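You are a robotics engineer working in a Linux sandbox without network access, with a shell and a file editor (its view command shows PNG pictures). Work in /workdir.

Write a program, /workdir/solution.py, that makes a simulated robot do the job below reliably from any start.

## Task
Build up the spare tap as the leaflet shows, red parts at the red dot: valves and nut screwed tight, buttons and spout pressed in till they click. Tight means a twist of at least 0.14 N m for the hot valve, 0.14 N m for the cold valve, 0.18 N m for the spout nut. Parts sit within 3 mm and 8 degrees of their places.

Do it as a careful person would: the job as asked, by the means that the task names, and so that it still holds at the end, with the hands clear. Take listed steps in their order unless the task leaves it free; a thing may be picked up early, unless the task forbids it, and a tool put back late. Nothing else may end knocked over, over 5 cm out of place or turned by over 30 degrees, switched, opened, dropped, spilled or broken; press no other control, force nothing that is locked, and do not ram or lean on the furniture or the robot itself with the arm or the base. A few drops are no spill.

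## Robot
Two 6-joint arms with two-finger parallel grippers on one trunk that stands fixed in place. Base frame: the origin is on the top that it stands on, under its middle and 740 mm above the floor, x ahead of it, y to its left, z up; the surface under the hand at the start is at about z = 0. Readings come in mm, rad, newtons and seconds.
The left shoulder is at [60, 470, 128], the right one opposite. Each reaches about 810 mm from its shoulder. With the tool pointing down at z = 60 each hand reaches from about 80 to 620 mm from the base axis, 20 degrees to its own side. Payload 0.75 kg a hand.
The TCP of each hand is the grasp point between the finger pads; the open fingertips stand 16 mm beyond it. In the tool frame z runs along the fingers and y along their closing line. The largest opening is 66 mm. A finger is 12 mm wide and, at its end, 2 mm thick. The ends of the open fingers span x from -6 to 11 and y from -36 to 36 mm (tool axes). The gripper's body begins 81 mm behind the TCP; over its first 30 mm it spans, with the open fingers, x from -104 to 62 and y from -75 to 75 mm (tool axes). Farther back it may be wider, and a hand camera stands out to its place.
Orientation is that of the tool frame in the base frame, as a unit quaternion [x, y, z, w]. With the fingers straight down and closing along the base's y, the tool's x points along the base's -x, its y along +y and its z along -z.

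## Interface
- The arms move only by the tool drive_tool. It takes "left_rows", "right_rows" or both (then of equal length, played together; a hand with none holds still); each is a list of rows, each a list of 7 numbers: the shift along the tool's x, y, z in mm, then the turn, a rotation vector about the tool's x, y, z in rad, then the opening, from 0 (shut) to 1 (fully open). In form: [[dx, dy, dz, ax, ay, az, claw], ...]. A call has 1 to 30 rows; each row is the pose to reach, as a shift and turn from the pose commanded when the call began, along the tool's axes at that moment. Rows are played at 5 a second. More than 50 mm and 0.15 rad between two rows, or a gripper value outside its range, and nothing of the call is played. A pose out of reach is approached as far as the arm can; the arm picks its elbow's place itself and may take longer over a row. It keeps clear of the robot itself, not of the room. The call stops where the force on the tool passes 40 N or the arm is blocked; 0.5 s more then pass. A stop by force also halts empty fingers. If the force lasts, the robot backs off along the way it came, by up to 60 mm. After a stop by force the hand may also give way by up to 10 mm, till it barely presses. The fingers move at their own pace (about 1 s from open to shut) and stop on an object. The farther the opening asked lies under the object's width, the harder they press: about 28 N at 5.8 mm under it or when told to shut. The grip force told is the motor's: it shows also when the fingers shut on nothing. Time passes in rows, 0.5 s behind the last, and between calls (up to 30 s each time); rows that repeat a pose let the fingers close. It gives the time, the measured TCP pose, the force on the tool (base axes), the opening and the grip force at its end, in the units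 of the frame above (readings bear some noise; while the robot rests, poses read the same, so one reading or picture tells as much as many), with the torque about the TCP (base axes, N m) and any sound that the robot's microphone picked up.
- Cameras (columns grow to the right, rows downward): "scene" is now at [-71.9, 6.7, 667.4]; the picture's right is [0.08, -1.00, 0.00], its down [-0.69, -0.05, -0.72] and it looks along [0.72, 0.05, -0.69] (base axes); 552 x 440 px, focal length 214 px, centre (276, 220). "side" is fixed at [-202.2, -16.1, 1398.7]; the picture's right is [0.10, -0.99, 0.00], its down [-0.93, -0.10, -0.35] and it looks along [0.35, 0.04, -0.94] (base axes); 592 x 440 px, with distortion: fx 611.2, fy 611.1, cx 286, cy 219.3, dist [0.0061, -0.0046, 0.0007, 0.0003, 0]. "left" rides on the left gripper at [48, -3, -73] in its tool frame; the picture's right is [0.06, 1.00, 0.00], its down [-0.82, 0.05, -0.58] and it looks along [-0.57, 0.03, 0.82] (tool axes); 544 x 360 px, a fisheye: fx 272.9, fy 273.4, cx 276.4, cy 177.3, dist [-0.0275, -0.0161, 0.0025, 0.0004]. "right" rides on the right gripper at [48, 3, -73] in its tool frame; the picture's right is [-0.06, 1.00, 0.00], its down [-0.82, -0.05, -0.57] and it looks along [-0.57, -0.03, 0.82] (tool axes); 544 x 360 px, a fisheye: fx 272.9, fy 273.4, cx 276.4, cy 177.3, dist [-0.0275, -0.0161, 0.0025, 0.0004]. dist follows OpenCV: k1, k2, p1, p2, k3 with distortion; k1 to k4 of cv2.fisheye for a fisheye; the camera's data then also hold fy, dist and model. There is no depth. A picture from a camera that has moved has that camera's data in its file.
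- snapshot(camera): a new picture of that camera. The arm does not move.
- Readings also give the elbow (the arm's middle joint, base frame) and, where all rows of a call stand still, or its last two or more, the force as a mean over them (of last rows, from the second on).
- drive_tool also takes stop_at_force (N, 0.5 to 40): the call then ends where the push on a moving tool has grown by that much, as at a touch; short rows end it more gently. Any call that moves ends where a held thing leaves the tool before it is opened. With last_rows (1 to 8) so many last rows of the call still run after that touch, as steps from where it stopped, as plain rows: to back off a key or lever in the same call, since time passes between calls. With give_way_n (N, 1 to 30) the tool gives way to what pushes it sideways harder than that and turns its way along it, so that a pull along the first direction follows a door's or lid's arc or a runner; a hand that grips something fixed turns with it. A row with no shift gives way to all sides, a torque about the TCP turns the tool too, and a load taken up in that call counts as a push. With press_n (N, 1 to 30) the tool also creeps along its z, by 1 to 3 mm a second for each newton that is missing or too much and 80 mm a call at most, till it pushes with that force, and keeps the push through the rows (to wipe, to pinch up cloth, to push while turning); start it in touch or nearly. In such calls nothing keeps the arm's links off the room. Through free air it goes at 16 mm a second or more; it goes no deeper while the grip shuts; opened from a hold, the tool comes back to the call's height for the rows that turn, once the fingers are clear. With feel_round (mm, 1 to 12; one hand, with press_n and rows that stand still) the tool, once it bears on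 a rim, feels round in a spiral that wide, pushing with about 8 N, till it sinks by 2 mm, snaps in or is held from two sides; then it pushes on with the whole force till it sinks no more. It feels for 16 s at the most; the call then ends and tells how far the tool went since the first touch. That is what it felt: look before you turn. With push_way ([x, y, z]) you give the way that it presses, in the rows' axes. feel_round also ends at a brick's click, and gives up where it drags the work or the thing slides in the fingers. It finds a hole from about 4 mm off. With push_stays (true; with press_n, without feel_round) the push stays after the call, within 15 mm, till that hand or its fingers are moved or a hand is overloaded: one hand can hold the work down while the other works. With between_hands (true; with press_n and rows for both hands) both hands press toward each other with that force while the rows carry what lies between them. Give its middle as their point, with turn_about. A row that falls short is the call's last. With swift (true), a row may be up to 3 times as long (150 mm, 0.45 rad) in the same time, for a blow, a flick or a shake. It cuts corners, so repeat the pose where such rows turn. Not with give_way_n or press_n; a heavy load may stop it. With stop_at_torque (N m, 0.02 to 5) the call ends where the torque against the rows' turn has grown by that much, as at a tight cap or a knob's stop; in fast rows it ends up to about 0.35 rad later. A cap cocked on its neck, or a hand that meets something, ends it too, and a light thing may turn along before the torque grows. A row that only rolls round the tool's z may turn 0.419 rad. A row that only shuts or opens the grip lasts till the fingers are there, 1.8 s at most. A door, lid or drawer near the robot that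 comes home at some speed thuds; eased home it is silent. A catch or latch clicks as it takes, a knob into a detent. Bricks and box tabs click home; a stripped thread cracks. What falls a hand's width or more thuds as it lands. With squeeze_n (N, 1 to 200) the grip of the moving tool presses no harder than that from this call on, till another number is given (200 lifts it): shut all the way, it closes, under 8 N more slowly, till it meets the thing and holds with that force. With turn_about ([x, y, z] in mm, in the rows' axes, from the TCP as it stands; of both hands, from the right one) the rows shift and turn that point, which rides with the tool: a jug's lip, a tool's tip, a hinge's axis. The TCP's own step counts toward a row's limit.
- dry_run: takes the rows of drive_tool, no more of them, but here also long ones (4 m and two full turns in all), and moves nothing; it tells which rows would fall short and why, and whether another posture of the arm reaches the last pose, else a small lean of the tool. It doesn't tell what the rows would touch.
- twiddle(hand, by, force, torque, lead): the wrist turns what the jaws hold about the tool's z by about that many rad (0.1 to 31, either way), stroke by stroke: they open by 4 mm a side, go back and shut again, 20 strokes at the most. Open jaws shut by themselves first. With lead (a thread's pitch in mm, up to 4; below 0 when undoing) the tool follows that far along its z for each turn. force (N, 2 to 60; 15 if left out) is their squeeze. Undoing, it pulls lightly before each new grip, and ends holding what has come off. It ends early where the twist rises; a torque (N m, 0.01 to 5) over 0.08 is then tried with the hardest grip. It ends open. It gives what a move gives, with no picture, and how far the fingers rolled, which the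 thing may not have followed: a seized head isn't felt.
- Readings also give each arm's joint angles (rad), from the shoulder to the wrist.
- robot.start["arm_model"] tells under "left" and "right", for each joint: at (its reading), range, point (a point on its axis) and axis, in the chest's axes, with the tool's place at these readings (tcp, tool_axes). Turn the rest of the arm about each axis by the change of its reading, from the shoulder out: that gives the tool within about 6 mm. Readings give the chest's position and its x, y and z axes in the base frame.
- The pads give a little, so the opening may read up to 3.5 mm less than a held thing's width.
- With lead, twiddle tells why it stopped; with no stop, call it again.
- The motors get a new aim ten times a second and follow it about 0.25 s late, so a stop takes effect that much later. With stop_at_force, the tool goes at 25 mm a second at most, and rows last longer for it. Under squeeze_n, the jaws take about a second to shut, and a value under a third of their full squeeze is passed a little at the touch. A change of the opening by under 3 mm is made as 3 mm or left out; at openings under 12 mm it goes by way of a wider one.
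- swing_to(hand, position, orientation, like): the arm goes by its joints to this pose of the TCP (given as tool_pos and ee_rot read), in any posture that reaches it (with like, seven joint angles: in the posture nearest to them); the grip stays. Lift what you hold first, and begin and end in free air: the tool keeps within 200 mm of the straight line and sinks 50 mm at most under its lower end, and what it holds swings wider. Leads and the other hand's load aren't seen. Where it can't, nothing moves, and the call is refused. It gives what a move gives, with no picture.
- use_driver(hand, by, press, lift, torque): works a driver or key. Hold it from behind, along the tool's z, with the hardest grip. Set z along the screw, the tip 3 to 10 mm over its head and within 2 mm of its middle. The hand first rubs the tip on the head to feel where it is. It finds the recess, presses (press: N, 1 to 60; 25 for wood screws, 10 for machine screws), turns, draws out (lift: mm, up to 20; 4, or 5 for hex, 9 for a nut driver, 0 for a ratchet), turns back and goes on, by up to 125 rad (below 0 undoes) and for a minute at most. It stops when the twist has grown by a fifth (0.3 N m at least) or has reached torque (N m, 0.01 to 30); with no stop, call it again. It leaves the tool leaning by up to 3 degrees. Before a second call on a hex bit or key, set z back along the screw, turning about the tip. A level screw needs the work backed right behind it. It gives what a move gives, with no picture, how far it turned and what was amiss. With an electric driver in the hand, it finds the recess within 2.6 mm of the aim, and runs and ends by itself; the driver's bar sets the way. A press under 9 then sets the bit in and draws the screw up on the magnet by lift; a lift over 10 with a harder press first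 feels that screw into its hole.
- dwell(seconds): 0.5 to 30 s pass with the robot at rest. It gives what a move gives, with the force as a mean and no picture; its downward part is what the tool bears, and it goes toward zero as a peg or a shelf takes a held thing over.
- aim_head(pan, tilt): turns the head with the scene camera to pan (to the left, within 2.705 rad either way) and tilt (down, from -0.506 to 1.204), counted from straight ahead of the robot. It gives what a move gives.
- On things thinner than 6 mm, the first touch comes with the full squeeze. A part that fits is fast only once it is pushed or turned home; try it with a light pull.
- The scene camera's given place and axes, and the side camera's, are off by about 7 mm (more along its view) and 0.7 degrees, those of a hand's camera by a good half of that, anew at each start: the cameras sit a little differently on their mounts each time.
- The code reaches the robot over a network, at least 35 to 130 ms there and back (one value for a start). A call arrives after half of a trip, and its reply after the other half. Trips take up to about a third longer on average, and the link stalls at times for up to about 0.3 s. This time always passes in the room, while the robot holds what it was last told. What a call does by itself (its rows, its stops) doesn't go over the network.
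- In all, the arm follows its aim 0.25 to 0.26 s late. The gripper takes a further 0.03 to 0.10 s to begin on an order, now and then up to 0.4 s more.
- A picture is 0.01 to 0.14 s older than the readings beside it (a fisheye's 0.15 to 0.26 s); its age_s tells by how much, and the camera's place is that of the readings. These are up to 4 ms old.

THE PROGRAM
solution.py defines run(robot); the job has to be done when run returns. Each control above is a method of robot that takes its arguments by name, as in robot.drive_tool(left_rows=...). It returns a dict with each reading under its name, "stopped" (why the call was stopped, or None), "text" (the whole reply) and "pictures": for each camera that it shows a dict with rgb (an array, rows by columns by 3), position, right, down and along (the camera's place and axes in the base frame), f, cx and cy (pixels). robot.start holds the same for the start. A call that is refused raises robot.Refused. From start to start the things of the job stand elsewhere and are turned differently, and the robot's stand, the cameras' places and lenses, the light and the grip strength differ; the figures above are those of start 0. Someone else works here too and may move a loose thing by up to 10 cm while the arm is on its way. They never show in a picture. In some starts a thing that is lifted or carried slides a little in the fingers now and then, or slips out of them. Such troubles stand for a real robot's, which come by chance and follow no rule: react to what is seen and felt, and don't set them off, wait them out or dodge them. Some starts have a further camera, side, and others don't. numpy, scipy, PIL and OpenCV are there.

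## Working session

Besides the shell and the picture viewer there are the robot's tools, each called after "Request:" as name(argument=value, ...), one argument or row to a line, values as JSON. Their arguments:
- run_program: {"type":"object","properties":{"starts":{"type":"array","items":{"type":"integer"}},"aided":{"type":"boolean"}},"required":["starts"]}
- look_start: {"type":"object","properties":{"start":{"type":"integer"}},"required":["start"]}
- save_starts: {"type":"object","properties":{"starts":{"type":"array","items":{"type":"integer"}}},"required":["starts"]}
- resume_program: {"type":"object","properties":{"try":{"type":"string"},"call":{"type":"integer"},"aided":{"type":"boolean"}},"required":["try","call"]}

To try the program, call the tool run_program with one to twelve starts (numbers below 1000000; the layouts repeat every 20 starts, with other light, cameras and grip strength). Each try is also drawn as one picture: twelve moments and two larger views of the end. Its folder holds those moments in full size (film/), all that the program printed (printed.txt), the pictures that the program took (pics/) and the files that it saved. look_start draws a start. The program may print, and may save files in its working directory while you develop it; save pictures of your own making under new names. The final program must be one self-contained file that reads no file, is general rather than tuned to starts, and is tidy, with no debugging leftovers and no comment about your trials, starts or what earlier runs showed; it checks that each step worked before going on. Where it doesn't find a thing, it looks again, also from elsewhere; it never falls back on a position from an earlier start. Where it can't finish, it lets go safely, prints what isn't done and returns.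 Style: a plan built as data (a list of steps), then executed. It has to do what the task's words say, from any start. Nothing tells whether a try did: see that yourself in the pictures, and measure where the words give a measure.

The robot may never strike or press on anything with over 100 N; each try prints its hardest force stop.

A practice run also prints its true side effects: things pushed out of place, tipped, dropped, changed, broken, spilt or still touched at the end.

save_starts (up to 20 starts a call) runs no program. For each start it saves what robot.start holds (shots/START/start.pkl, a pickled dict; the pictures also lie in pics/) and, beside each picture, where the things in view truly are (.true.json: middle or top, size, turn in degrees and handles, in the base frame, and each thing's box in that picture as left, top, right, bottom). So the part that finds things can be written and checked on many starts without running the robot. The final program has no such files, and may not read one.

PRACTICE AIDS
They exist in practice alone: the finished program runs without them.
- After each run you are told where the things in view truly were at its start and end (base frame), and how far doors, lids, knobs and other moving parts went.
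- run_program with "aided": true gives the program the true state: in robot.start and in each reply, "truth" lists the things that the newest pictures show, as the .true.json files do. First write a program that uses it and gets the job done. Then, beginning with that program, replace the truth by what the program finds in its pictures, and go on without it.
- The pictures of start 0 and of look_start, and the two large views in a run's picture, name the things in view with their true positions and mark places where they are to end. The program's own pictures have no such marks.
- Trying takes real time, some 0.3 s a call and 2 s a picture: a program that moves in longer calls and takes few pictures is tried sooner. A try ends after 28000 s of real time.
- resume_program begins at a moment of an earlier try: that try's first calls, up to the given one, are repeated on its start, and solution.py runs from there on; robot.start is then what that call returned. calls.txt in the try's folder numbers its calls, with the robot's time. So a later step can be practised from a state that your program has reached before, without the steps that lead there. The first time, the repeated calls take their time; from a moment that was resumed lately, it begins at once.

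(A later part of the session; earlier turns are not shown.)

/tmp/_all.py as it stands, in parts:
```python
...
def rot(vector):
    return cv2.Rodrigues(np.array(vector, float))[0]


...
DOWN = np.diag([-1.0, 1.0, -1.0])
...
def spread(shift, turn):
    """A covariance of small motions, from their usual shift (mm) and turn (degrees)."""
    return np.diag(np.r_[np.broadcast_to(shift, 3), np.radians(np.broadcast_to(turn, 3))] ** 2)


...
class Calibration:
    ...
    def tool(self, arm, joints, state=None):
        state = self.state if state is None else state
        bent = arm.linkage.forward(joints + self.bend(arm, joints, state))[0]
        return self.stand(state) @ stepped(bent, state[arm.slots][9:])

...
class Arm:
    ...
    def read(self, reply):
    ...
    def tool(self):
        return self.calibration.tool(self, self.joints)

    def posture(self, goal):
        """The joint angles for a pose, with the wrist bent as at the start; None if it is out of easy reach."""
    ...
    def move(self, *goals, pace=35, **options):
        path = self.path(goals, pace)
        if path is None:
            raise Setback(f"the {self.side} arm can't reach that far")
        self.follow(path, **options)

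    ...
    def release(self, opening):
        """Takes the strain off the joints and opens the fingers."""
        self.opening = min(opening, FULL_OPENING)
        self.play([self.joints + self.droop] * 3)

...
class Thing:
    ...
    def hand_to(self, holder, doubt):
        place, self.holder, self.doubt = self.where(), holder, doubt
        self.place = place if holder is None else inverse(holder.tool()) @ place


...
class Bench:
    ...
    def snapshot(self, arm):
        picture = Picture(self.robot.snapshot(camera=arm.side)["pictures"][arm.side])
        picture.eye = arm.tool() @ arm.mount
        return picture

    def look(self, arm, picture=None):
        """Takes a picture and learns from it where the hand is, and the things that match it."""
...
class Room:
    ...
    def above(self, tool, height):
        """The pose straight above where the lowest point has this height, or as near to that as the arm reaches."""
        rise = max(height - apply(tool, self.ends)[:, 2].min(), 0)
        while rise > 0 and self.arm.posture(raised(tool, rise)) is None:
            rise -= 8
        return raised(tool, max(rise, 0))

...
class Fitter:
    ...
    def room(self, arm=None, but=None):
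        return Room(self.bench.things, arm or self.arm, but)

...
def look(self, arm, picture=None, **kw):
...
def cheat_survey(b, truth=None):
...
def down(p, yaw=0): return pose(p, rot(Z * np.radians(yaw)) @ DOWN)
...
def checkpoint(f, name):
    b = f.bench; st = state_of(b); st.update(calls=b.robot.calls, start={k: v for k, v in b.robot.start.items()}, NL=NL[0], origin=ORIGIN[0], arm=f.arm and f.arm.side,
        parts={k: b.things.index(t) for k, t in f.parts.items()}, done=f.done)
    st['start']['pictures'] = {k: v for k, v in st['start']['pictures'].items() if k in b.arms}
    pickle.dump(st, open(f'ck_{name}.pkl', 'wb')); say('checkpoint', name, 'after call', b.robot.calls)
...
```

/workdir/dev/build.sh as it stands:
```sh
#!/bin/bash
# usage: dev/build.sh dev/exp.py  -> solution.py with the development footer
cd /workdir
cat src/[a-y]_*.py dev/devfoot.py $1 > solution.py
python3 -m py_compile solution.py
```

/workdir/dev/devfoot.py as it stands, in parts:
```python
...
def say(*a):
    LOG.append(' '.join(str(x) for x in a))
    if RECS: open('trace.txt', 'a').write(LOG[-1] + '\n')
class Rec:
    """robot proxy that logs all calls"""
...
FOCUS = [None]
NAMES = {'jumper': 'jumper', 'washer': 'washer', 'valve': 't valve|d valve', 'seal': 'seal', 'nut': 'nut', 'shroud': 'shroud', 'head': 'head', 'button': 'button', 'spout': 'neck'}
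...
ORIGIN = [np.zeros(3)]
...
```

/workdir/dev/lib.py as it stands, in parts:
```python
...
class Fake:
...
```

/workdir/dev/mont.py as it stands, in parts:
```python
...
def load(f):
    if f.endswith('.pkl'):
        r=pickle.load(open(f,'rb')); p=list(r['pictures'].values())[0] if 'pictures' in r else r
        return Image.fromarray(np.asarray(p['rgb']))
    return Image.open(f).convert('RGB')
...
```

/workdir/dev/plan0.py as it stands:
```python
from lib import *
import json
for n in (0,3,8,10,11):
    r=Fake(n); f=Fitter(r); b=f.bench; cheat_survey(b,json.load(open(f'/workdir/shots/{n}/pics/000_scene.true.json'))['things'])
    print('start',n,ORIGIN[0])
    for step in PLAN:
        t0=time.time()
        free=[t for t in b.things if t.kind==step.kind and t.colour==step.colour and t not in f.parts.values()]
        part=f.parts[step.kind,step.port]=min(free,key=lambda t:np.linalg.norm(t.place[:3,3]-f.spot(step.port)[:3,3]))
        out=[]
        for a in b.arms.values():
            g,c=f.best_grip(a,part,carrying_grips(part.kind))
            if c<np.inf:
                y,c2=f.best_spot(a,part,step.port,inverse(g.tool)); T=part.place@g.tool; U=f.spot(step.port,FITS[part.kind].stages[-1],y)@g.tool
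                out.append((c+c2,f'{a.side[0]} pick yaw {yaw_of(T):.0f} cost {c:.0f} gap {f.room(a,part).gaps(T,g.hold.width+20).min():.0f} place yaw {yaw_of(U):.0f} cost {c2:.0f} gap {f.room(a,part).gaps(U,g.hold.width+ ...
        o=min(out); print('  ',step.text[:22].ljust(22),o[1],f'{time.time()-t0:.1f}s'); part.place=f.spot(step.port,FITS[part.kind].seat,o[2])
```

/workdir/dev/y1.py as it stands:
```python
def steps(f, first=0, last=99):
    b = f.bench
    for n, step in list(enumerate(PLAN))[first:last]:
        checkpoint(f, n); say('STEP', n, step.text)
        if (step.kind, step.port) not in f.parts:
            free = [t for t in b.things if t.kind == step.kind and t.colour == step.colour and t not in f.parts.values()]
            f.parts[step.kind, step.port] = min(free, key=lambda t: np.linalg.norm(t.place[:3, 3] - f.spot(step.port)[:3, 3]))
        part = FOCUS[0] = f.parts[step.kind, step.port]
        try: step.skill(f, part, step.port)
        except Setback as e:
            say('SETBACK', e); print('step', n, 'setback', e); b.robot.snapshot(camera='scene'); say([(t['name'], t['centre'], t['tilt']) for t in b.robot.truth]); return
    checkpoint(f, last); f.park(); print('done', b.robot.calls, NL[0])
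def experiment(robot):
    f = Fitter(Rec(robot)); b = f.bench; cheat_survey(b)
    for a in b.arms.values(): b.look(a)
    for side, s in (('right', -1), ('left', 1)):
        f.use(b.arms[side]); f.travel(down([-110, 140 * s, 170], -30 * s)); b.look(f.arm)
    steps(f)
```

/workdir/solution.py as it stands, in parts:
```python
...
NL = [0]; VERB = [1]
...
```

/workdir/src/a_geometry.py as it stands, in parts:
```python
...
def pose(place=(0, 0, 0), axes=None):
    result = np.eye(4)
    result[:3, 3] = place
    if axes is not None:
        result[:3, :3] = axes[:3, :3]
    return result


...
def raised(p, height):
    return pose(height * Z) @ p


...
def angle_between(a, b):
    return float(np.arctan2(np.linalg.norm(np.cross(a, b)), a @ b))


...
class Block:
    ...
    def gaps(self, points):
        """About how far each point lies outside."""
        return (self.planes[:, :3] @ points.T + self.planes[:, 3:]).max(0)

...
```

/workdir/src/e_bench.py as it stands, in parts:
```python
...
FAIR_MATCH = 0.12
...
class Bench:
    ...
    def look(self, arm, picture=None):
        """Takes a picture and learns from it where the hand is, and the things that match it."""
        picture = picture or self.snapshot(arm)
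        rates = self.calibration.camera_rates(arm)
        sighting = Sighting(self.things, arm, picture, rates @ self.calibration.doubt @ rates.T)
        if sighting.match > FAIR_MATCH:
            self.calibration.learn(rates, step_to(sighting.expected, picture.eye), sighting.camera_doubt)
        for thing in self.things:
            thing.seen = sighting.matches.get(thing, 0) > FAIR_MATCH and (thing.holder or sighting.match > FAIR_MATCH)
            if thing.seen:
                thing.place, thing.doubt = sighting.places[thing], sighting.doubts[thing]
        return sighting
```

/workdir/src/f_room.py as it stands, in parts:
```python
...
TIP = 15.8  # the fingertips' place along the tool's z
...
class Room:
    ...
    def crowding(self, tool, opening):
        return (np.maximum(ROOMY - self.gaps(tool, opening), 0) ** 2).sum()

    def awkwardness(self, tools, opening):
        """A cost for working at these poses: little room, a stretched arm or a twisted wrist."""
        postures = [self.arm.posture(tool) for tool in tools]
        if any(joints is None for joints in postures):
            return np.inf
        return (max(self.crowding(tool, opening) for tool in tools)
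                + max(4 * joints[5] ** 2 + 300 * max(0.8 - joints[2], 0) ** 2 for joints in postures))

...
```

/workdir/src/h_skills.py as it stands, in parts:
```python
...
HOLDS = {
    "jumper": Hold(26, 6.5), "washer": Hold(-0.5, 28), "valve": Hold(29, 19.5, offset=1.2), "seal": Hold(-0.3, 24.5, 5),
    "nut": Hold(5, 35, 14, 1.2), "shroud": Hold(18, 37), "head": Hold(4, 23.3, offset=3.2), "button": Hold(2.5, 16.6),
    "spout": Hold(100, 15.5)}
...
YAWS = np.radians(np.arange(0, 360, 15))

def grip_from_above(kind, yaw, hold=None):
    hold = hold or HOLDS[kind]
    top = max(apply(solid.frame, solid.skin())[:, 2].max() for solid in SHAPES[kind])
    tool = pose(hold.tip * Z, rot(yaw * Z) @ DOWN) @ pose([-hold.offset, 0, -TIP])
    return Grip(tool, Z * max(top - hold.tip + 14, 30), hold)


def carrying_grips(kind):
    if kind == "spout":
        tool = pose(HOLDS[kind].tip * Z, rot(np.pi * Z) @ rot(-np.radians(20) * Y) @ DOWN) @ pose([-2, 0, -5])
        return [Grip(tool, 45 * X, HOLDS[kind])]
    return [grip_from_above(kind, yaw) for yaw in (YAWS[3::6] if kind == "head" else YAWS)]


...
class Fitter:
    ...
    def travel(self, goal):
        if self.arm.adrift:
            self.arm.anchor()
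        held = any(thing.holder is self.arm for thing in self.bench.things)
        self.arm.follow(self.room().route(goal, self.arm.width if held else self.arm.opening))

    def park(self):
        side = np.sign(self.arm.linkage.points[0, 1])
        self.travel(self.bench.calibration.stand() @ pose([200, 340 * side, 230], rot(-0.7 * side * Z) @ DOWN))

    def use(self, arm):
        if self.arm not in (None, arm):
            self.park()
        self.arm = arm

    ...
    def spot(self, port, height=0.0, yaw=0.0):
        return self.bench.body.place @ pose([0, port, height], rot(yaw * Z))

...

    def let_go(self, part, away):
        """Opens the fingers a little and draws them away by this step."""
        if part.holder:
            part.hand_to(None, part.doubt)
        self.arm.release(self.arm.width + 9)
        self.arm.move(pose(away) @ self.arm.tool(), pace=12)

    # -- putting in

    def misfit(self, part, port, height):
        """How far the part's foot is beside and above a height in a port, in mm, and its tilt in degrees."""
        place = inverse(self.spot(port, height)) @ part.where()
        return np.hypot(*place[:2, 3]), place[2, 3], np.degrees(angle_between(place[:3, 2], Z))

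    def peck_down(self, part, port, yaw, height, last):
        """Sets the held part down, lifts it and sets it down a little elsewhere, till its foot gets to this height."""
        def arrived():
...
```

```bash
cd /workdir; wc -l src/*.py dev/devfoot.py dev/y1.py dev/plan0.py; export OMP_NUM_THREADS=1 OPENBLAS_NUM_THREADS=1; python3 -c "
import json; t=json.load(open('/workdir/shots/0/pics/000_scene.true.json')); print(t['things'][0], t['things'][-1])"; sed -i "s/ if 0 else TRUTH(n))/)/" dev/plan0.py; cd dev; python3 plan0.py 2>&1 | cut -c1-150 | head -90
```

```text
  263 src/a_geometry.py
  159 src/b_picture.py
   94 src/c_kit.py
  321 src/d_arm.py
  126 src/e_bench.py
   67 src/f_room.py
  349 src/h_skills.py
   25 src/y_plan.py
  105 dev/devfoot.py
   18 dev/y1.py
   16 dev/plan0.py
 1543 total
{'name': 'valve jumper', 'centre': [223.0, 140.0, 42.0], 'size': [18.0, 18.0, 35.0], 'yaw': -90.0, 'tilt': 0, 'foot_top_z': [24.0, 59.0], 'box': [237, 297, 243, 306]} {'name': 'mixer body', 'centre': [350.0, -20.0, 56.0], 'size': [197.0, 91.0, 64.0], 'yaw': -90.0, 'tilt': 0, 'foot_top_z': [24.0, 88.0], 'box': [265, 254, 324, 283]}
start 0 [313. -20.  24.]
   jumper into the hot po l pick yaw -60 cost 0 gap 27 place yaw -60 cost 133 gap 4 1.1s
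   jumper into the cold p r pick yaw 60 cost 0 gap 27 place yaw 60 cost 133 gap 4 1.1s
   washer onto the cold p r pick yaw 60 cost 0 gap 21 place yaw 30 cost 390 gap 0 1.1s
   washer onto the hot po l pick yaw -60 cost 0 gap 21 place yaw -30 cost 390 gap 0 1.1s
   hot valve screwed tigh l pick yaw -60 cost 0 gap 21 place yaw -60 cost 9 gap 13 1.2s
   cold valve screwed tig r pick yaw 45 cost 0 gap 21 place yaw 60 cost 9 gap 13 1.1s
   seal onto the middle p r pick yaw 75 cost 0 gap 20 place yaw 75 cost 227 gap 2 0.8s
   spout nut screwed tigh r pick yaw 75 cost 0 gap 18 place yaw 60 cost 155 gap 7 0.8s
   shroud over the cold v r pick yaw 165 cost 406 gap 4 place yaw 75 cost 121 gap 5 1.1s
   shroud over the hot va l pick yaw -45 cost 0 gap 15 place yaw -60 cost 121 gap 5 1.1s
   cross head onto the ho l pick yaw -65 cost 1 gap 42 place yaw -45 cost 334 gap 3 0.2s
   cross head onto the co r pick yaw -25 cost 4 gap 16 place yaw 45 cost 323 gap 3 0.2s
   blue button pressed in r pick yaw 45 cost 0 gap 25 place yaw 45 cost 284 gap 3 1.0s
   red button pressed in  l pick yaw -45 cost 0 gap 25 place yaw -30 cost 285 gap 3 1.1s
   spout pressed in       r pick yaw 90 cost 8 gap 22 place yaw 60 cost 0 gap 34 0.1s
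start 3 [263. -20.  24.]
   jumper into the hot po l pick yaw -75 cost 0 gap 30 place yaw -60 cost 133 gap 4 1.2s
   jumper into the cold p r pick yaw 75 cost 0 gap 30 place yaw 60 cost 133 gap 4 1.1s
   washer onto the cold p r pick yaw 75 cost 0 gap 17 place yaw 75 cost 389 gap 0 1.1s
   washer onto the hot po l pick yaw -75 cost 0 gap 17 place yaw -75 cost 389 gap 0 0.9s
   hot valve screwed tigh l pick yaw -60 cost 0 gap 21 place yaw -60 cost 9 gap 13 1.2s
   cold valve screwed tig r pick yaw 60 cost 0 gap 21 place yaw 60 cost 9 gap 13 1.1s
   seal onto the middle p l pick yaw -75 cost 0 gap 20 place yaw -75 cost 226 gap 2 0.9s
   spout nut screwed tigh l pick yaw -75 cost 0 gap 17 place yaw -75 cost 155 gap 7 0.9s
   shroud over the cold v r pick yaw 165 cost 404 gap 4 place yaw 60 cost 120 gap 5 1.1s
   shroud over the hot va l pick yaw -45 cost 0 gap 15 place yaw -60 cost 120 gap 5 1.1s
   cross head onto the ho l pick yaw -65 cost 0 gap 42 place yaw -45 cost 334 gap 3 0.2s
   cross head onto the co r pick yaw -25 cost 5 gap 16 place yaw 45 cost 334 gap 3 0.2s
   blue button pressed in r pick yaw 60 cost 0 gap 33 place yaw 90 cost 285 gap 3 1.0s
   red button pressed in  l pick yaw -60 cost 0 gap 33 place yaw -90 cost 285 gap 3 1.1s
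   spout pressed in       r pick yaw 90 cost 8 gap 22 place yaw 60 cost 0 gap 34 0.1s
start 8 [313. -70.  24.]
   jumper into the hot po l pick yaw -60 cost 0 gap 27 place yaw -60 cost 133 gap 4 0.9s
   jumper into the cold p r pick yaw 60 cost 0 gap 27 place yaw 60 cost 133 gap 4 1.1s
   washer onto the cold p r pick yaw 60 cost 0 gap 21 place yaw 30 cost 389 gap 0 1.1s
   washer onto the hot po r pick yaw 75 cost 0 gap 22 place yaw 90 cost 390 gap 0 0.8s
   hot valve screwed tigh l pick yaw -60 cost 0 gap 21 place yaw -60 cost 9 gap 13 1.2s
   cold valve screwed tig r pick yaw 45 cost 0 gap 21 place yaw 45 cost 9 gap 13 1.1s
   seal onto the middle p r pick yaw 75 cost 0 gap 20 place yaw 75 cost 227 gap 2 1.1s
   spout nut screwed tigh r pick yaw 60 cost 0 gap 17 place yaw 60 cost 155 gap 7 1.1s
   shroud over the cold v r pick yaw 165 cost 408 gap 4 place yaw 60 cost 121 gap 5 1.1s
   shroud over the hot va l pick yaw -45 cost 0 gap 15 place yaw -60 cost 136 gap 5 1.2s
   cross head onto the ho l pick yaw -65 cost 0 gap 42 place yaw -45 cost 340 gap 3 0.2s
   cross head onto the co r pick yaw -25 cost 3 gap 16 place yaw 45 cost 334 gap 3 0.2s
   blue button pressed in r pick yaw 45 cost 0 gap 25 place yaw 30 cost 284 gap 3 1.1s
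   red button pressed in  l pick yaw -60 cost 0 gap 33 place yaw -90 cost 289 gap 3 1.1s
   spout pressed in       r pick yaw 90 cost 10 gap 22 place yaw 60 cost 0 gap 34 0.1s
start 10 [363. -20.  24.]
   jumper into the hot po l pick yaw -60 cost 0 gap 27 place yaw -60 cost 133 gap 4 1.1s
   jumper into the cold p r pick yaw 60 cost 0 gap 27 place yaw 60 cost 133 gap 4 1.1s
   washer onto the cold p r pick yaw 60 cost 0 gap 21 place yaw 30 cost 389 gap 0 1.0s
   washer onto the hot po l pick yaw -60 cost 0 gap 21 place yaw -30 cost 389 gap 0 0.9s
   hot valve screwed tigh l pick yaw -45 cost 0 gap 30 place yaw -45 cost 9 gap 13 1.1s
   cold valve screwed tig r pick yaw 45 cost 0 gap 21 place yaw 45 cost 9 gap 13 1.0s
   seal onto the middle p r pick yaw 60 cost 0 gap 21 place yaw 75 cost 227 gap 2 1.0s
   spout nut screwed tigh r pick yaw 60 cost 0 gap 17 place yaw 75 cost 155 gap 7 1.0s
   shroud over the cold v r pick yaw 165 cost 407 gap 4 place yaw 60 cost 121 gap 5 1.1s
   shroud over the hot va l pick yaw -45 cost 0 gap 15 place yaw -60 cost 122 gap 5 1.2s
   cross head onto the ho l pick yaw -65 cost 1 gap 42 place yaw -45 cost 334 gap 3 0.2s
   cross head onto the co r pick yaw -25 cost 4 gap 16 place yaw 45 cost 334 gap 3 0.2s
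   blue button pressed in r pick yaw 45 cost 0 gap 25 place yaw 30 cost 284 gap 3 1.1s
   red button pressed in  l pick yaw -45 cost 0 gap 25 place yaw -30 cost 284 gap 3 1.1s
   spout pressed in       r pick yaw 90 cost 9 gap 22 place yaw 60 cost 0 gap 34 0.1s
start 11 [363.  30.  24.]
   jumper into the hot po l pick yaw -60 cost 0 gap 27 place yaw -60 cost 133 gap 4 1.1s
   jumper into the cold p r pick yaw 60 cost 0 gap 27 place yaw 60 cost 133 gap 4 1.0s
   washer onto the cold p r pick yaw 60 cost 0 gap 21 place yaw 30 cost 390 gap 0 0.7s
   washer onto the hot po l pick yaw -60 cost 0 gap 21 place yaw -30 cost 389 gap 0 1.1s
   hot valve screwed tigh l pick yaw -45 cost 0 gap 30 place yaw -45 cost 9 gap 13 1.2s
   cold valve screwed tig r pick yaw 45 cost 0 gap 21 place yaw 45 cost 9 gap 13 1.1s
   seal onto the middle p l pick yaw -60 cost 0 gap 17 place yaw -75 cost 227 gap 2 1.1s
   spout nut screwed tigh l pick yaw -60 cost 0 gap 18 place yaw -75 cost 155 gap 7 1.1s
   shroud over the cold v r pick yaw 165 cost 406 gap 4 place yaw 60 cost 127 gap 5 1.1s
   shroud over the hot va l pick yaw -30 cost 0 gap 20 place yaw -60 cost 121 gap 5 1.1s
   cross head onto the ho l pick yaw -65 cost 2 gap 42 place yaw -45 cost 334 gap 3 0.2s
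   cross head onto the co r pick yaw -25 cost 4 gap 16 place yaw 45 cost 335 gap 3 0.2s
   blue button pressed in r pick yaw 45 cost 0 gap 25 place yaw 30 cost 285 gap 3 1.1s
   red button pressed in  l pick yaw -45 cost 0 gap 25 place yaw -30 cost 284 gap 3 1.1s
   spout pressed in       r pick yaw 90 cost 7 gap 22 place yaw 60 cost 4 gap 34 0.1s
```

```bash
cd /workdir; export OMP_NUM_THREADS=1 OPENBLAS_NUM_THREADS=1; cat > dev/plan1.py <<'E'
from lib import *
import json
n=0
r=Fake(n); f=Fitter(r); b=f.bench; cheat_survey(b,json.load(open(f'/workdir/shots/{n}/pics/000_scene.true.json'))['things'])
part=[t for t in b.things if t.kind=='shroud'][1]; a=b.arms['right']; room=f.room(a,part)
for L in (-30,-15,0,15,25,35):
    row=[]
    for y in range(-120,211,15):
        g=pose(26*Z,rot(Z*np.radians(y))@rot(-Y*np.radians(L))@DOWN)@pose([-2.4,0,-7.8])
        Ts=[part.place@raised(g,h) for h in (0,15,30,45)]
        ok=all(a.posture(T) is not None for T in Ts)
        row.append(f'{min(room.gaps(T,57).min() for T in Ts):4.0f}' if ok else '   .')
    print(f'{L:4d}',''.join(row))
print('    ',''.join(f'{y:4d}' for y in range(-120,211,15)))
E
cd dev; python3 plan1.py
```

```text
 -30   -9 -12 -12 -10 -24 -30 -38 -50 -49 -50 -38 -21 -12 -15 -14  -8  -3  -9  -8  -1  10  12   3
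 -15  -10 -12  -9 -12 -23 -27 -28 -28 -28 -25 -26 -21 -12 -12 -14 -12  -8  -5   7  10  10  11   9
   0  -12 -11 -12 -12 -20 -26 -25 -26 -25 -25 -26 -17 -12 -12 -12 -12 -12 -11  -4  -3  -5  -8  -6
  15  -12 -12 -13 -12 -14 -23 -26 -26 -26 -26 -23 -12 -11 -12 -10 -12 -19 -24 -27 -27 -26 -25 -21
  25  -12 -14 -14 -12  -6 -11 -15 -17 -17 -16 -13  -7  -8 -12  -8 -10 -24 -30 -31 -31 -28 -25 -20
  35  -12 -15 -14  -6  -3  -9  -9  -1  -2  -2  -1  -9  -9 -12 -11 -10 -24 -27 -25 -25 -26 -24 -26
     -120-105 -90 -75 -60 -45 -30 -15   0  15  30  45  60  75  90 105 120 135 150 165 180 195 210
```

```bash
cd /workdir; python3 - <<'E'
s=open('src/h_skills.py').read()
s=s.replace('''def grip_from_above(kind, yaw, hold=None):''','''def grip_from_above(kind, yaw, hold=None, lean=0.0):''')
s=s.replace('''    tool = pose(hold.tip * Z, rot(yaw * Z) @ DOWN) @ pose([-hold.offset, 0, -TIP])
''','''    tool = pose((hold.tip + 6) * Z, rot(yaw * Z) @ rot(lean * Y) @ DOWN) @ pose([-hold.offset, 0, 6 - TIP])
''')
s=s.replace('''    return [grip_from_above(kind, yaw) for yaw in (YAWS[3::6] if kind == "head" else YAWS)]''','''    leans = (0, 0.3) if kind in ("jumper", "shroud", "button") else (0,)
    return [grip_from_above(kind, yaw, lean=lean) for lean in leans for yaw in (YAWS[3::6] if kind == "head" else YAWS)]''')
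open('src/h_skills.py','w').write(s)
s=open('src/f_room.py').read()
s=s.replace('''        """A cost for working at these poses: little room, a stretched arm or a twisted wrist."""''','''        """A cost for working at these poses: little room, a leaning hand, a stretched arm or a twisted wrist."""''')
s=s.replace('''        return (max(self.crowding(tool, opening) for tool in tools)
                + max(4 * joints[5] ** 2 + 300 * max(0.8 - joints[2], 0) ** 2 for joints in postures))''','''        return (max(self.crowding(tool, opening) for tool in tools) + 100 * angle_between(tools[0][:3, 2], -Z)
                + max(4 * joints[5] ** 2 + 40 * max(1.4 - joints[2], 0) ** 2 for joints in postures))''')
open('src/f_room.py','w').write(s)
E
dev/build.sh dev/y1.py; cd dev;  OMP_NUM_THREADS=1 python3 plan0.py 2>&1 | cut -c1-150 | grep -E "start|shroud|spout|washer"
```

```text
start 0 [313. -20.  24.]
   washer onto the cold p r pick yaw 60 cost 0 gap 21 place yaw 30 cost 390 gap 0 1.2s
   washer onto the hot po l pick yaw -60 cost 0 gap 21 place yaw -30 cost 391 gap 0 1.1s
   spout nut screwed tigh r pick yaw 75 cost 0 gap 18 place yaw 60 cost 161 gap 7 0.9s
   shroud over the cold v r pick yaw -165 cost 57 gap 18 place yaw 135 cost 157 gap 5 2.1s
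   shroud over the hot va l pick yaw -45 cost 0 gap 15 place yaw -60 cost 127 gap 5 2.3s
   spout pressed in       r pick yaw 90 cost 38 gap 22 place yaw 60 cost 36 gap 34 0.1s
start 3 [263. -20.  24.]
   washer onto the cold p r pick yaw 75 cost 0 gap 17 place yaw 75 cost 389 gap 0 1.1s
   washer onto the hot po l pick yaw -75 cost 0 gap 17 place yaw -75 cost 389 gap 0 0.9s
   spout nut screwed tigh r pick yaw 75 cost 0 gap 18 place yaw 75 cost 157 gap 7 0.9s
   shroud over the cold v r pick yaw -165 cost 54 gap 18 place yaw 120 cost 153 gap 5 2.1s
   shroud over the hot va l pick yaw -45 cost 0 gap 15 place yaw -60 cost 122 gap 5 2.2s
   spout pressed in       r pick yaw 90 cost 38 gap 22 place yaw 60 cost 35 gap 34 0.1s
start 8 [313. -70.  24.]
   washer onto the cold p r pick yaw 60 cost 0 gap 21 place yaw 30 cost 389 gap 0 1.0s
   washer onto the hot po l pick yaw -75 cost 0 gap 17 place yaw -90 cost 400 gap 0 0.9s
   spout nut screwed tigh r pick yaw 60 cost 0 gap 17 place yaw 60 cost 155 gap 7 1.1s
   shroud over the cold v r pick yaw -165 cost 59 gap 18 place yaw 60 cost 152 gap 5 2.1s
   shroud over the hot va l pick yaw -45 cost 1 gap 15 place yaw -60 cost 148 gap 5 2.1s
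   spout pressed in       r pick yaw 90 cost 40 gap 22 place yaw 60 cost 35 gap 34 0.1s
start 10 [363. -20.  24.]
   washer onto the cold p r pick yaw 60 cost 0 gap 21 place yaw 30 cost 391 gap 0 1.0s
   washer onto the hot po l pick yaw -60 cost 0 gap 21 place yaw -30 cost 396 gap 0 1.0s
   spout nut screwed tigh r pick yaw 60 cost 0 gap 17 place yaw 75 cost 171 gap 7 1.0s
   shroud over the cold v r pick yaw -165 cost 59 gap 18 place yaw 120 cost 165 gap 5 2.0s
   shroud over the hot va l pick yaw -45 cost 0 gap 15 place yaw -60 cost 138 gap 5 2.2s
   spout pressed in       r pick yaw 90 cost 38 gap 22 place yaw 60 cost 40 gap 34 0.1s
start 11 [363.  30.  24.]
   washer onto the cold p r pick yaw 60 cost 0 gap 21 place yaw 30 cost 398 gap 0 0.7s
   washer onto the hot po l pick yaw -60 cost 0 gap 21 place yaw -30 cost 390 gap 0 1.2s
   spout nut screwed tigh l pick yaw -60 cost 4 gap 18 place yaw -75 cost 167 gap 7 1.1s
   shroud over the cold v r pick yaw -165 cost 57 gap 18 place yaw -180 cost 171 gap 5 2.2s
   shroud over the hot va l pick yaw -30 cost 0 gap 20 place yaw -60 cost 125 gap 5 2.3s
   spout pressed in       r pick yaw 90 cost 37 gap 22 place yaw 60 cost 55 gap 34 0.1s
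```

Request:
run_program(
  starts=[0],
  aided=true,
)

```text
start 0: the program crashed; ended at 22 s after 17 calls; force stops 0; side effects: mx jumper hot is still touched; picture: runs/038_start0/film.png
truly, at the start (base frame, mm): valve jumper middle [223.0, 140.0, 42.0], turned -90.0 degrees; fibre washer middle [223.0, 80.0, 35.0], turned -90.0 degrees; valve shroud middle [368.0, 145.0, 41.0], turned -90.0 degrees; cross head middle [338.0, 240.0, 33.0], turned -110.0 degrees; valve jumper middle [223.0, -180.0, 42.0], turned -90.0 degrees; fibre washer middle [223.0, -120.0, 35.0], turned -90.0 degrees; valve shroud middle [368.0, -185.0, 41.0], turned -90.0 degrees; cross head middle [338.0, -280.0, 33.0], turned -70.0 degrees; spout seal middle [223.0, 15.0, 36.0], turned -90.0 degrees; hot valve middle [298.0, 155.0, 60.0], turned -90.0 degrees; index button middle [253.0, 225.0, 30.0], turned -90.0 degrees; cold valve middle [298.0, -195.0, 60.0], turned -90.0 degrees; index button middle [253.0, -265.0, 30.0], turned -90.0 degrees; spout nut middle [223.0, -55.0, 33.0], turned -90.0 degrees; swan neck spout middle [425.0, -205.0, 117.0], turned 180.0 degrees; mixer body middle [350.0, -20.0, 56.0], turned -90.0 degrees
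truly, at the end (base frame, mm): valve jumper middle [221.0, 141.0, 70.0], turned -90.0 degrees; fibre washer middle [223.0, 80.0, 35.0], turned -90.0 degrees; valve shroud middle [368.0, 145.0, 41.0], turned -90.0 degrees; cross head middle [338.0, 240.0, 33.0], turned -110.0 degrees; valve jumper middle [223.0, -180.0, 42.0], turned -90.0 degrees; fibre washer middle [223.0, -120.0, 35.0], turned -90.0 degrees; valve shroud middle [368.0, -185.0, 41.0], turned -90.0 degrees; cross head middle [338.0, -280.0, 33.0], turned -70.0 degrees; spout seal middle [223.0, 15.0, 36.0], turned -90.0 degrees; hot valve middle [298.0, 155.0, 60.0], turned -90.0 degrees; index button middle [253.0, 225.0, 30.0], turned -90.0 degrees; cold valve middle [298.0, -195.0, 60.0], turned -90.0 degrees; index button middle [253.0, -265.0, 30.0], turned -90.0 degrees; spout nut middle [223.0, -55.0, 33.0], turned -90.0 degrees; swan neck spout middle [425.0, -205.0, 117.0], turned 180.0 degrees; mixer body middle [350.0, -20.0, 56.0], turned -90.0 degrees
Traceback (most recent call last):
  File "solution.py", line 1508, in run
    try: experiment(robot)
         ~~~~~~~~~~^^^^^^^
  File "solution.py", line 1528, in experiment
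    steps(f)
    ~~~~~^^^
  File "solution.py", line 1519, in steps
    try: step.skill(f, part, step.port)
         ~~~~~~~~~~^^^^^^^^^^^^^^^^^^^^
  File "solution.py", line 1246, in lay_in
    self.put_in(part, port)
    ~~~~~~~~~~~^^^^^^^^^^^^
  File "solution.py", line 1223, in put_in
    self.fetch(part, port)
    ~~~~~~~~~~^^^^^^^^^^^^
  File "solution.py", line 1182, in fetch
    self.lift(part)
    ~~~~~~~~~^^^^^^
  File "solution.py", line 1168, in lift
    self.watch(part)
    ~~~~~~~~~~^^^^^^
  File "solution.py", line 1122, in watch
    self.bench.look(self.arm)
    ~~~~~~~~~~~~~~~^^^^^^^^^^
  File "solution.py", line 1462, in look
    pickle.dump(dict(shot=shot, side=arm.side, before=before, after=state_of(self), eye=picture.eye, match=s.match, truth=self.robot.truth, call=self.robot.calls, origin=ORIGIN[0],
    ~~~~~~~~~~~^^^^^^^^^^^^^^^^^^^^^^^^^^^^^^^^^^^^^^^^^^^^^^^^^^^^^^^^^^^^^^^^^^^^^^^^^^^^^^^^^^^^^^^^^^^^^^^^^^^^^^^^^^^^^^^^^^^^^^^^^^^^^^^^^^^^^^^^^^^^^^^^^^^^^^^^^^^^^^^^^^^^^
_pickle.PicklingError: Can't pickle <class '<run_path>.Arm'>: import of module '<run_path>' failed
```

```bash
cd /workdir; python3 - <<'E'
s=open('src/e_bench.py').read()
s=s.replace("(thing.holder or sighting.match > FAIR_MATCH)","(thing.holder is arm or sighting.match > FAIR_MATCH)")
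open('src/e_bench.py','w').write(s)
E
cat > dev/t.sh <<'E'
#!/bin/bash
# print the trace of the newest (or given) run, compactly
d=$(ls -d /workdir/runs/${1:-}* | tail -1); echo $d
sed 's/  */ /g; s/\[ /[/g; s/ \]/]/g; s/\. / /g; s/\.\]/]/g' $d/trace.txt | cut -c1-${W:-220}
E
chmod +x dev/t.sh; dev/t.sh; dev/build.sh dev/y1.py
```

```text
/workdir/runs/038_start0
 L0 l c1 m0.23 corr[-0.4 -5.8 0.1] F[0.4 -0.4 -0.4] cpu0.6
 L1 r c2 m0.25 corr[5.3 -1.4 -1.1] F[0.3 -0.5 0.2] cpu0.6
 travel r c3 to[-110 -140 170] yaw30 miss[0.6 1.3 -0.1] elbow1.78
 L2 r c4 m0.25 corr[0.1 -1.2 -1.7] F[1.6 2.5 1.4] cpu0.2
 travel r c5 to[-113.5 -318.3 208] yaw40 miss[0.6 1.2 -2.2] elbow2.08
 travel l c6 to[-110 140 170] yaw-30 miss[-0.4 -0.9 1.7] elbow1.61
 L3 l c7 m0.21 corr[-0.8 -2.4 -0.1] F[0.9 -2.8 0.7] cpu0.3
checkpoint 0 after call 7
STEP 0 jumper into the hot port
 travel l c8 to[-88.7 157.9 71.8] yaw-60 miss[-0.3 -0.7 -0.9] elbow1.87
 L4 l c9 m0.23 corr[-1 0.2 -0.1] F[0.5 -0.1 1] cpu0.2 | jumper m0.28/83 at[-89.8 160 0] tilt[0 -0] yaw-0 true[-90 160 0.4] -90.0 0
 L5 l c11 m0.25 corr[-0.6 0.2 -0] F[1.1 -1.1 2.1] cpu0.2 | jumper m0.30/112 at[-89.7 160 0] tilt[0 -0.1] yaw-0 true[-90 160 0.4] -90.0 0
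 trim True c14 miss[0.4 0.7 0.6]
 jaws 0 -> 6.5 grip 28.7
```

Request:
run_program(
  starts=[0],
  aided=true,
)

```text
start 0: the program ran to its end; ended at 42 s after 29 calls; force stops 0; side effects: none; picture: runs/039_start0/film.png
truly, at the start (base frame, mm): valve jumper middle [223.0, 140.0, 42.0], turned -90.0 degrees; fibre washer middle [223.0, 80.0, 35.0], turned -90.0 degrees; valve shroud middle [368.0, 145.0, 41.0], turned -90.0 degrees; cross head middle [338.0, 240.0, 33.0], turned -110.0 degrees; valve jumper middle [223.0, -180.0, 42.0], turned -90.0 degrees; fibre washer middle [223.0, -120.0, 35.0], turned -90.0 degrees; valve shroud middle [368.0, -185.0, 41.0], turned -90.0 degrees; cross head middle [338.0, -280.0, 33.0], turned -70.0 degrees; spout seal middle [223.0, 15.0, 36.0], turned -90.0 degrees; hot valve middle [298.0, 155.0, 60.0], turned -90.0 degrees; index button middle [253.0, 225.0, 30.0], turned -90.0 degrees; cold valve middle [298.0, -195.0, 60.0], turned -90.0 degrees; index button middle [253.0, -265.0, 30.0], turned -90.0 degrees; spout nut middle [223.0, -55.0, 33.0], turned -90.0 degrees; swan neck spout middle [425.0, -205.0, 117.0], turned 180.0 degrees; mixer body middle [350.0, -20.0, 56.0], turned -90.0 degrees
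truly, at the end (base frame, mm): valve jumper middle [323.0, 56.0, 78.0], turned -61.0 degrees; fibre washer middle [223.0, 80.0, 35.0], turned -90.0 degrees; valve shroud middle [368.0, 145.0, 41.0], turned -90.0 degrees; cross head middle [338.0, 240.0, 33.0], turned -110.0 degrees; valve jumper middle [258.0, -126.0, 42.0], turned -86.0 degrees; fibre washer middle [223.0, -120.0, 35.0], turned -90.0 degrees; valve shroud middle [368.0, -185.0, 41.0], turned -90.0 degrees; cross head middle [338.0, -280.0, 33.0], turned -70.0 degrees; spout seal middle [223.0, 15.0, 36.0], turned -90.0 degrees; hot valve middle [298.0, 155.0, 60.0], turned -90.0 degrees; index button middle [253.0, 225.0, 30.0], turned -90.0 degrees; cold valve middle [298.0, -195.0, 60.0], turned -90.0 degrees; index button middle [253.0, -265.0, 30.0], turned -90.0 degrees; spout nut middle [223.0, -55.0, 33.0], turned -90.0 degrees; swan neck spout middle [425.0, -205.0, 117.0], turned 180.0 degrees; mixer board middle [313.0, -20.0, 30.0], turned -90.0 degrees
step 1 setback the jumper isn't where it was
```

```bash
cd /workdir; dev/t.sh | tail -n +13 | cut -c1-200; python3 - <<'E'
import pickle
L=pickle.load(open('/workdir/runs/039_start0/log.pkl','rb'))
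for i,(n,k,r) in enumerate(L):
    t=r.get('truth')
    if t: print(i+1,n,r.get('t'),[x['centre'] for x in t if 'jumper' in x['name']])
E
```

```text
 L5 l c11 m0.25 corr[-0.4 0 -0.1] F[-0.2 -0.1 0.1] cpu0.2 | jumper m0.30/112 at[-89.8 160 0] tilt[0 -0.1] yaw-0 true[-90 160 0.4] -90.0 0
 trim True c11 miss[-0.8 0.6 1]
 jaws 0 -> 6.5 grip 28.1
 L6 l c14 m0.24 corr[-0.2 -0.1 -0] F[-0.3 0.6 -1.8] cpu0.2 | jumper m0.31/79 at[-89.9 160.9 27.2] tilt[0.5 -1.1] yaw0 hand[3.3 -0.1 40.4] true[-90 160 27.4] -90.0 0
 travel l c15 to[12.7 73.7 112.5] yaw-30 miss[-1.4 -2.5 -0.1] elbow1.18
 L7 l c16 m0.26 corr[0.9 1.5 0.3] F[-0.2 -0.7 0.7] cpu0.3 | jumper m0.25/77 at[13.2 78.8 71.5] tilt[0.1 0] yaw30 hand[2.6 -0.3 41.3] true[13 79 71.4] -60.0 1
 L8 l c18 m0.26 corr[-0.1 -0.1 -0.2] F[0.6 0.2 1.3] cpu0.2 | jumper m0.25/76 at[10 74.7 63.4] tilt[0.1 -0] yaw30 hand[2.5 -0.2 41.5] true[9 75 64.4] -60.0 1
 peck c19 step[0.1 0.3 -12.9] -> [9.9 74.9 50.6] F[0.7 -0.2 0.7]
 peck c20 step[0.2 0.1 -8.6] -> [10 75 41.1] F[0.3 -0.7 0.9]
 peck c21 step[0 0 -6.1] -> [10.6 75 35.1] F[0.6 1.3 6.6]
 L9 l c22 m0.29 corr[-0.2 0.1 -0.1] F[0.6 1.3 6.6] cpu0.2 | jumper m0.23/36 at[10.4 75.2 35.2] tilt[-0.3 0.2] yaw30 hand[2.6 -0.2 41.4] true[10 76 36.4] -61.0 1
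 L10 l c25 m0.26 corr[0.3 0.1 -0.1] F[1.1 -0.1 -1.6] cpu0.2 | jumper m0.16/54 at[9.8 75.4 35.7] tilt[-0.1 0.1] yaw30 true[10 76 36.4] -61.0 0
checkpoint 1 after call 25
STEP 1 jumper into the cold port
 travel l c26 to[-115 361.4 204.4] yaw-40 miss[1.4 -1.4 -2.7] elbow2.09
 travel r c27 to[-88.8 -157.9 71.8] yaw60 miss[-0.7 0.8 -0.7] elbow2.02
 L11 r c28 m0.21 corr[-0.4 0.8 0.2] F[0 0.2 0.6] cpu0.2 | jumper m0.01/78 at[-90 -160 0] tilt[0 0] yaw0 true[-55 -106 0.4] -86.0 0
SETBACK the jumper isn't where it was
[('valve jumper', [323.0, 56.0, 78.0], 0), ('fibre washer', [223.0, 80.0, 35.0], 0), ('valve shroud', [368.0, 145.0, 41.0], 0), ('cross head', [338.0, 240.0, 33.0], 0), ('valve jumper', [258.0, -126.0
1 snapshot None [[223.0, 140.0, 42.0], [223.0, -180.0, 42.0]]
2 snapshot None [[223.0, 140.0, 42.0], [223.0, -180.0, 42.0]]
3 drive_tool 4.2 [[223.0, 140.0, 42.0], [223.0, -180.0, 42.0]]
4 snapshot None [[223.0, 140.0, 42.0], [223.0, -180.0, 42.0]]
5 drive_tool 6.9 [[223.0, 140.0, 42.0], [223.0, -180.0, 42.0]]
6 drive_tool 9.1 [[223.0, 140.0, 42.0], [223.0, -180.0, 42.0]]
7 snapshot None [[223.0, 140.0, 42.0], [223.0, -180.0, 42.0]]
8 drive_tool 13.8 [[223.0, 140.0, 42.0], [223.0, -180.0, 42.0]]
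9 snapshot None [[223.0, 140.0, 42.0], [223.0, -180.0, 42.0]]
10 drive_tool 15.7 [[223.0, 140.0, 42.0], [223.0, -180.0, 42.0]]
11 snapshot None [[223.0, 140.0, 42.0], [223.0, -180.0, 42.0]]
12 drive_tool 17.6 [[223.0, 140.0, 42.0], [223.0, -180.0, 42.0]]
13 drive_tool 19.0 [[223.0, 140.0, 69.0], [223.0, -180.0, 42.0]]
14 snapshot None [[223.0, 140.0, 69.0], [223.0, -180.0, 42.0]]
15 drive_tool 21.9 [[326.0, 59.0, 114.0], [223.0, -180.0, 42.0]]
16 snapshot None [[326.0, 59.0, 113.0], [223.0, -180.0, 42.0]]
17 drive_tool 23.4 [[322.0, 55.0, 106.0], [223.0, -180.0, 42.0]]
18 snapshot None [[322.0, 55.0, 106.0], [223.0, -180.0, 42.0]]
19 drive_tool 25.9 [[322.0, 55.0, 93.0], [223.0, -180.0, 42.0]]
20 drive_tool 28.1 [[323.0, 55.0, 84.0], [223.0, -180.0, 42.0]]
21 drive_tool 30.3 [[323.0, 56.0, 78.0], [223.0, -180.0, 42.0]]
22 snapshot None [[323.0, 56.0, 78.0], [223.0, -180.0, 42.0]]
23 drive_tool 31.8 [[323.0, 56.0, 78.0], [223.0, -180.0, 42.0]]
24 drive_tool 33.2 [[323.0, 56.0, 78.0], [223.0, -180.0, 42.0]]
25 snapshot None [[323.0, 56.0, 78.0], [223.0, -180.0, 42.0]]
26 drive_tool 38.7 [[323.0, 56.0, 78.0], [223.0, -180.0, 42.0]]
27 drive_tool 41.3 [[323.0, 56.0, 78.0], [258.0, -126.0, 42.0]]
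28 snapshot None [[323.0, 56.0, 78.0], [258.0, -126.0, 42.0]]
29 snapshot None [[323.0, 56.0, 78.0], [258.0, -126.0, 42.0]]
```

```bash
cd /workdir; python3 - <<'E'
s=open('src/h_skills.py').read()
s=s.replace('''    # -- putting in
''','''    def back_off(self, part):
        """After a setback: keeps what is still held, lets go of anything else, and raises the hand."""
        arm = self.arm
        if part.holder and abs(arm.width - HOLDS[part.kind].width) > 3:
            part.hand_to(None, part.doubt)
        arm.release(0 if part.holder else arm.width + 9)
        arm.move(self.room().above(arm.tool(), max(CROSSING, arm.tool()[2, 3] + 10)), pace=12)

    # -- putting in
''')
open('src/h_skills.py','w').write(s)
E
cat > dev/y1.py <<'E'
def cheat_find(f, part):
    b = f.bench; b.robot.snapshot(camera='scene')
    c = [t for t in b.robot.truth if any(n in t['name'] for n in NAMES[part.kind].split('|'))]
    say('TRUTH', [(t['name'], np.array(t['centre']) - ORIGIN[0], t['yaw'], t['tilt']) for t in c])
    others = [t.place[:2, 3] for t in b.things if t.kind == part.kind and t is not part]
    c = [t for t in c if all(np.linalg.norm((np.array(t['centre']) - ORIGIN[0])[:2] - o) > 8 for o in others)]
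    if not c or c[0]['tilt'] > 10 or part.kind == 'spout': return False
    t = c[0]; part.place = pose(np.r_[(np.array(t['centre']) - ORIGIN[0])[:2], t['foot_top_z'][0] - 24], rot(Z * np.radians(t['yaw'] + 90))); part.doubt = spread([1, 1, 0.5], [0.3, 0.3, 2])
    return True
def steps(f, first=0, last=99):
    b = f.bench
    for n, step in list(enumerate(PLAN))[first:last]:
        checkpoint(f, n); say('STEP', n, step.text)
        if (step.kind, step.port) not in f.parts:
            free = [t for t in b.things if t.kind == step.kind and t.colour == step.colour and t not in f.parts.values()]
            f.parts[step.kind, step.port] = min(free, key=lambda t: np.linalg.norm(t.place[:3, 3] - f.spot(step.port)[:3, 3]))
        part = FOCUS[0] = f.parts[step.kind, step.port]
        for attempt in range(4):
            try: step.skill(f, part, step.port); break
            except Setback as e:
                say('SETBACK', e); print('step', n, 'call', b.robot.calls, 'setback', e); checkpoint(f, f'{n}_{attempt}')
                f.back_off(part)
                if not part.holder and not cheat_find(f, part): print(LOG[-1]); return
        else: return
    checkpoint(f, last); f.park(); print('done', b.robot.calls, NL[0])
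def experiment(robot):
    f = Fitter(Rec(robot)); b = f.bench; cheat_survey(b)
    for a in b.arms.values(): b.look(a)
    for side, s in (('right', -1), ('left', 1)):
        f.use(b.arms[side]); f.travel(down([-110, 140 * s, 170], -30 * s)); b.look(f.arm)
    steps(f)
E
dev/build.sh dev/y1.py
```

```text
(no output)
```

Request:
run_program(
  starts=[0],
  aided=true,
)

```text
start 0: the program ran to its end; ended at 109 s after 84 calls; force stops 0; side effects: none; picture: runs/040_start0/film.png
truly, at the start (base frame, mm): valve jumper middle [223.0, 140.0, 42.0], turned -90.0 degrees; fibre washer middle [223.0, 80.0, 35.0], turned -90.0 degrees; valve shroud middle [368.0, 145.0, 41.0], turned -90.0 degrees; cross head middle [338.0, 240.0, 33.0], turned -110.0 degrees; valve jumper middle [223.0, -180.0, 42.0], turned -90.0 degrees; fibre washer middle [223.0, -120.0, 35.0], turned -90.0 degrees; valve shroud middle [368.0, -185.0, 41.0], turned -90.0 degrees; cross head middle [338.0, -280.0, 33.0], turned -70.0 degrees; spout seal middle [223.0, 15.0, 36.0], turned -90.0 degrees; hot valve middle [298.0, 155.0, 60.0], turned -90.0 degrees; index button middle [253.0, 225.0, 30.0], turned -90.0 degrees; cold valve middle [298.0, -195.0, 60.0], turned -90.0 degrees; index button middle [253.0, -265.0, 30.0], turned -90.0 degrees; spout nut middle [223.0, -55.0, 33.0], turned -90.0 degrees; swan neck spout middle [425.0, -205.0, 117.0], turned 180.0 degrees; mixer body middle [350.0, -20.0, 56.0], turned -90.0 degrees
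truly, at the end (base frame, mm): valve jumper middle [323.0, 54.0, 78.0], turned -150.0 degrees; fibre washer middle [223.0, 80.0, 35.0], turned -90.0 degrees; valve shroud middle [368.0, 145.0, 41.0], turned -90.0 degrees; cross head middle [338.0, 240.0, 33.0], turned -110.0 degrees; valve jumper middle [223.0, -180.0, 42.0], turned -90.0 degrees; fibre washer middle [223.0, -120.0, 35.0], turned -90.0 degrees; valve shroud middle [368.0, -185.0, 41.0], turned -90.0 degrees; cross head middle [338.0, -280.0, 33.0], turned -70.0 degrees; spout seal middle [223.0, 15.0, 36.0], turned -90.0 degrees; hot valve middle [298.0, 155.0, 60.0], turned -90.0 degrees; index button middle [253.0, 225.0, 30.0], turned -90.0 degrees; cold valve middle [298.0, -195.0, 60.0], turned -90.0 degrees; index button middle [253.0, -265.0, 30.0], turned -90.0 degrees; spout nut middle [223.0, -55.0, 33.0], turned -90.0 degrees; swan neck spout middle [425.0, -205.0, 117.0], turned 180.0 degrees; mixer body middle [349.0, -20.0, 56.0], turned -90.0 degrees
step 0 call 23 setback the jumper isn't where it was
step 0 call 35 setback the jumper isn't where it was
step 0 call 52 setback the jumper isn't where it was
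step 0 call 81 setback the jumper isn't where it was
```

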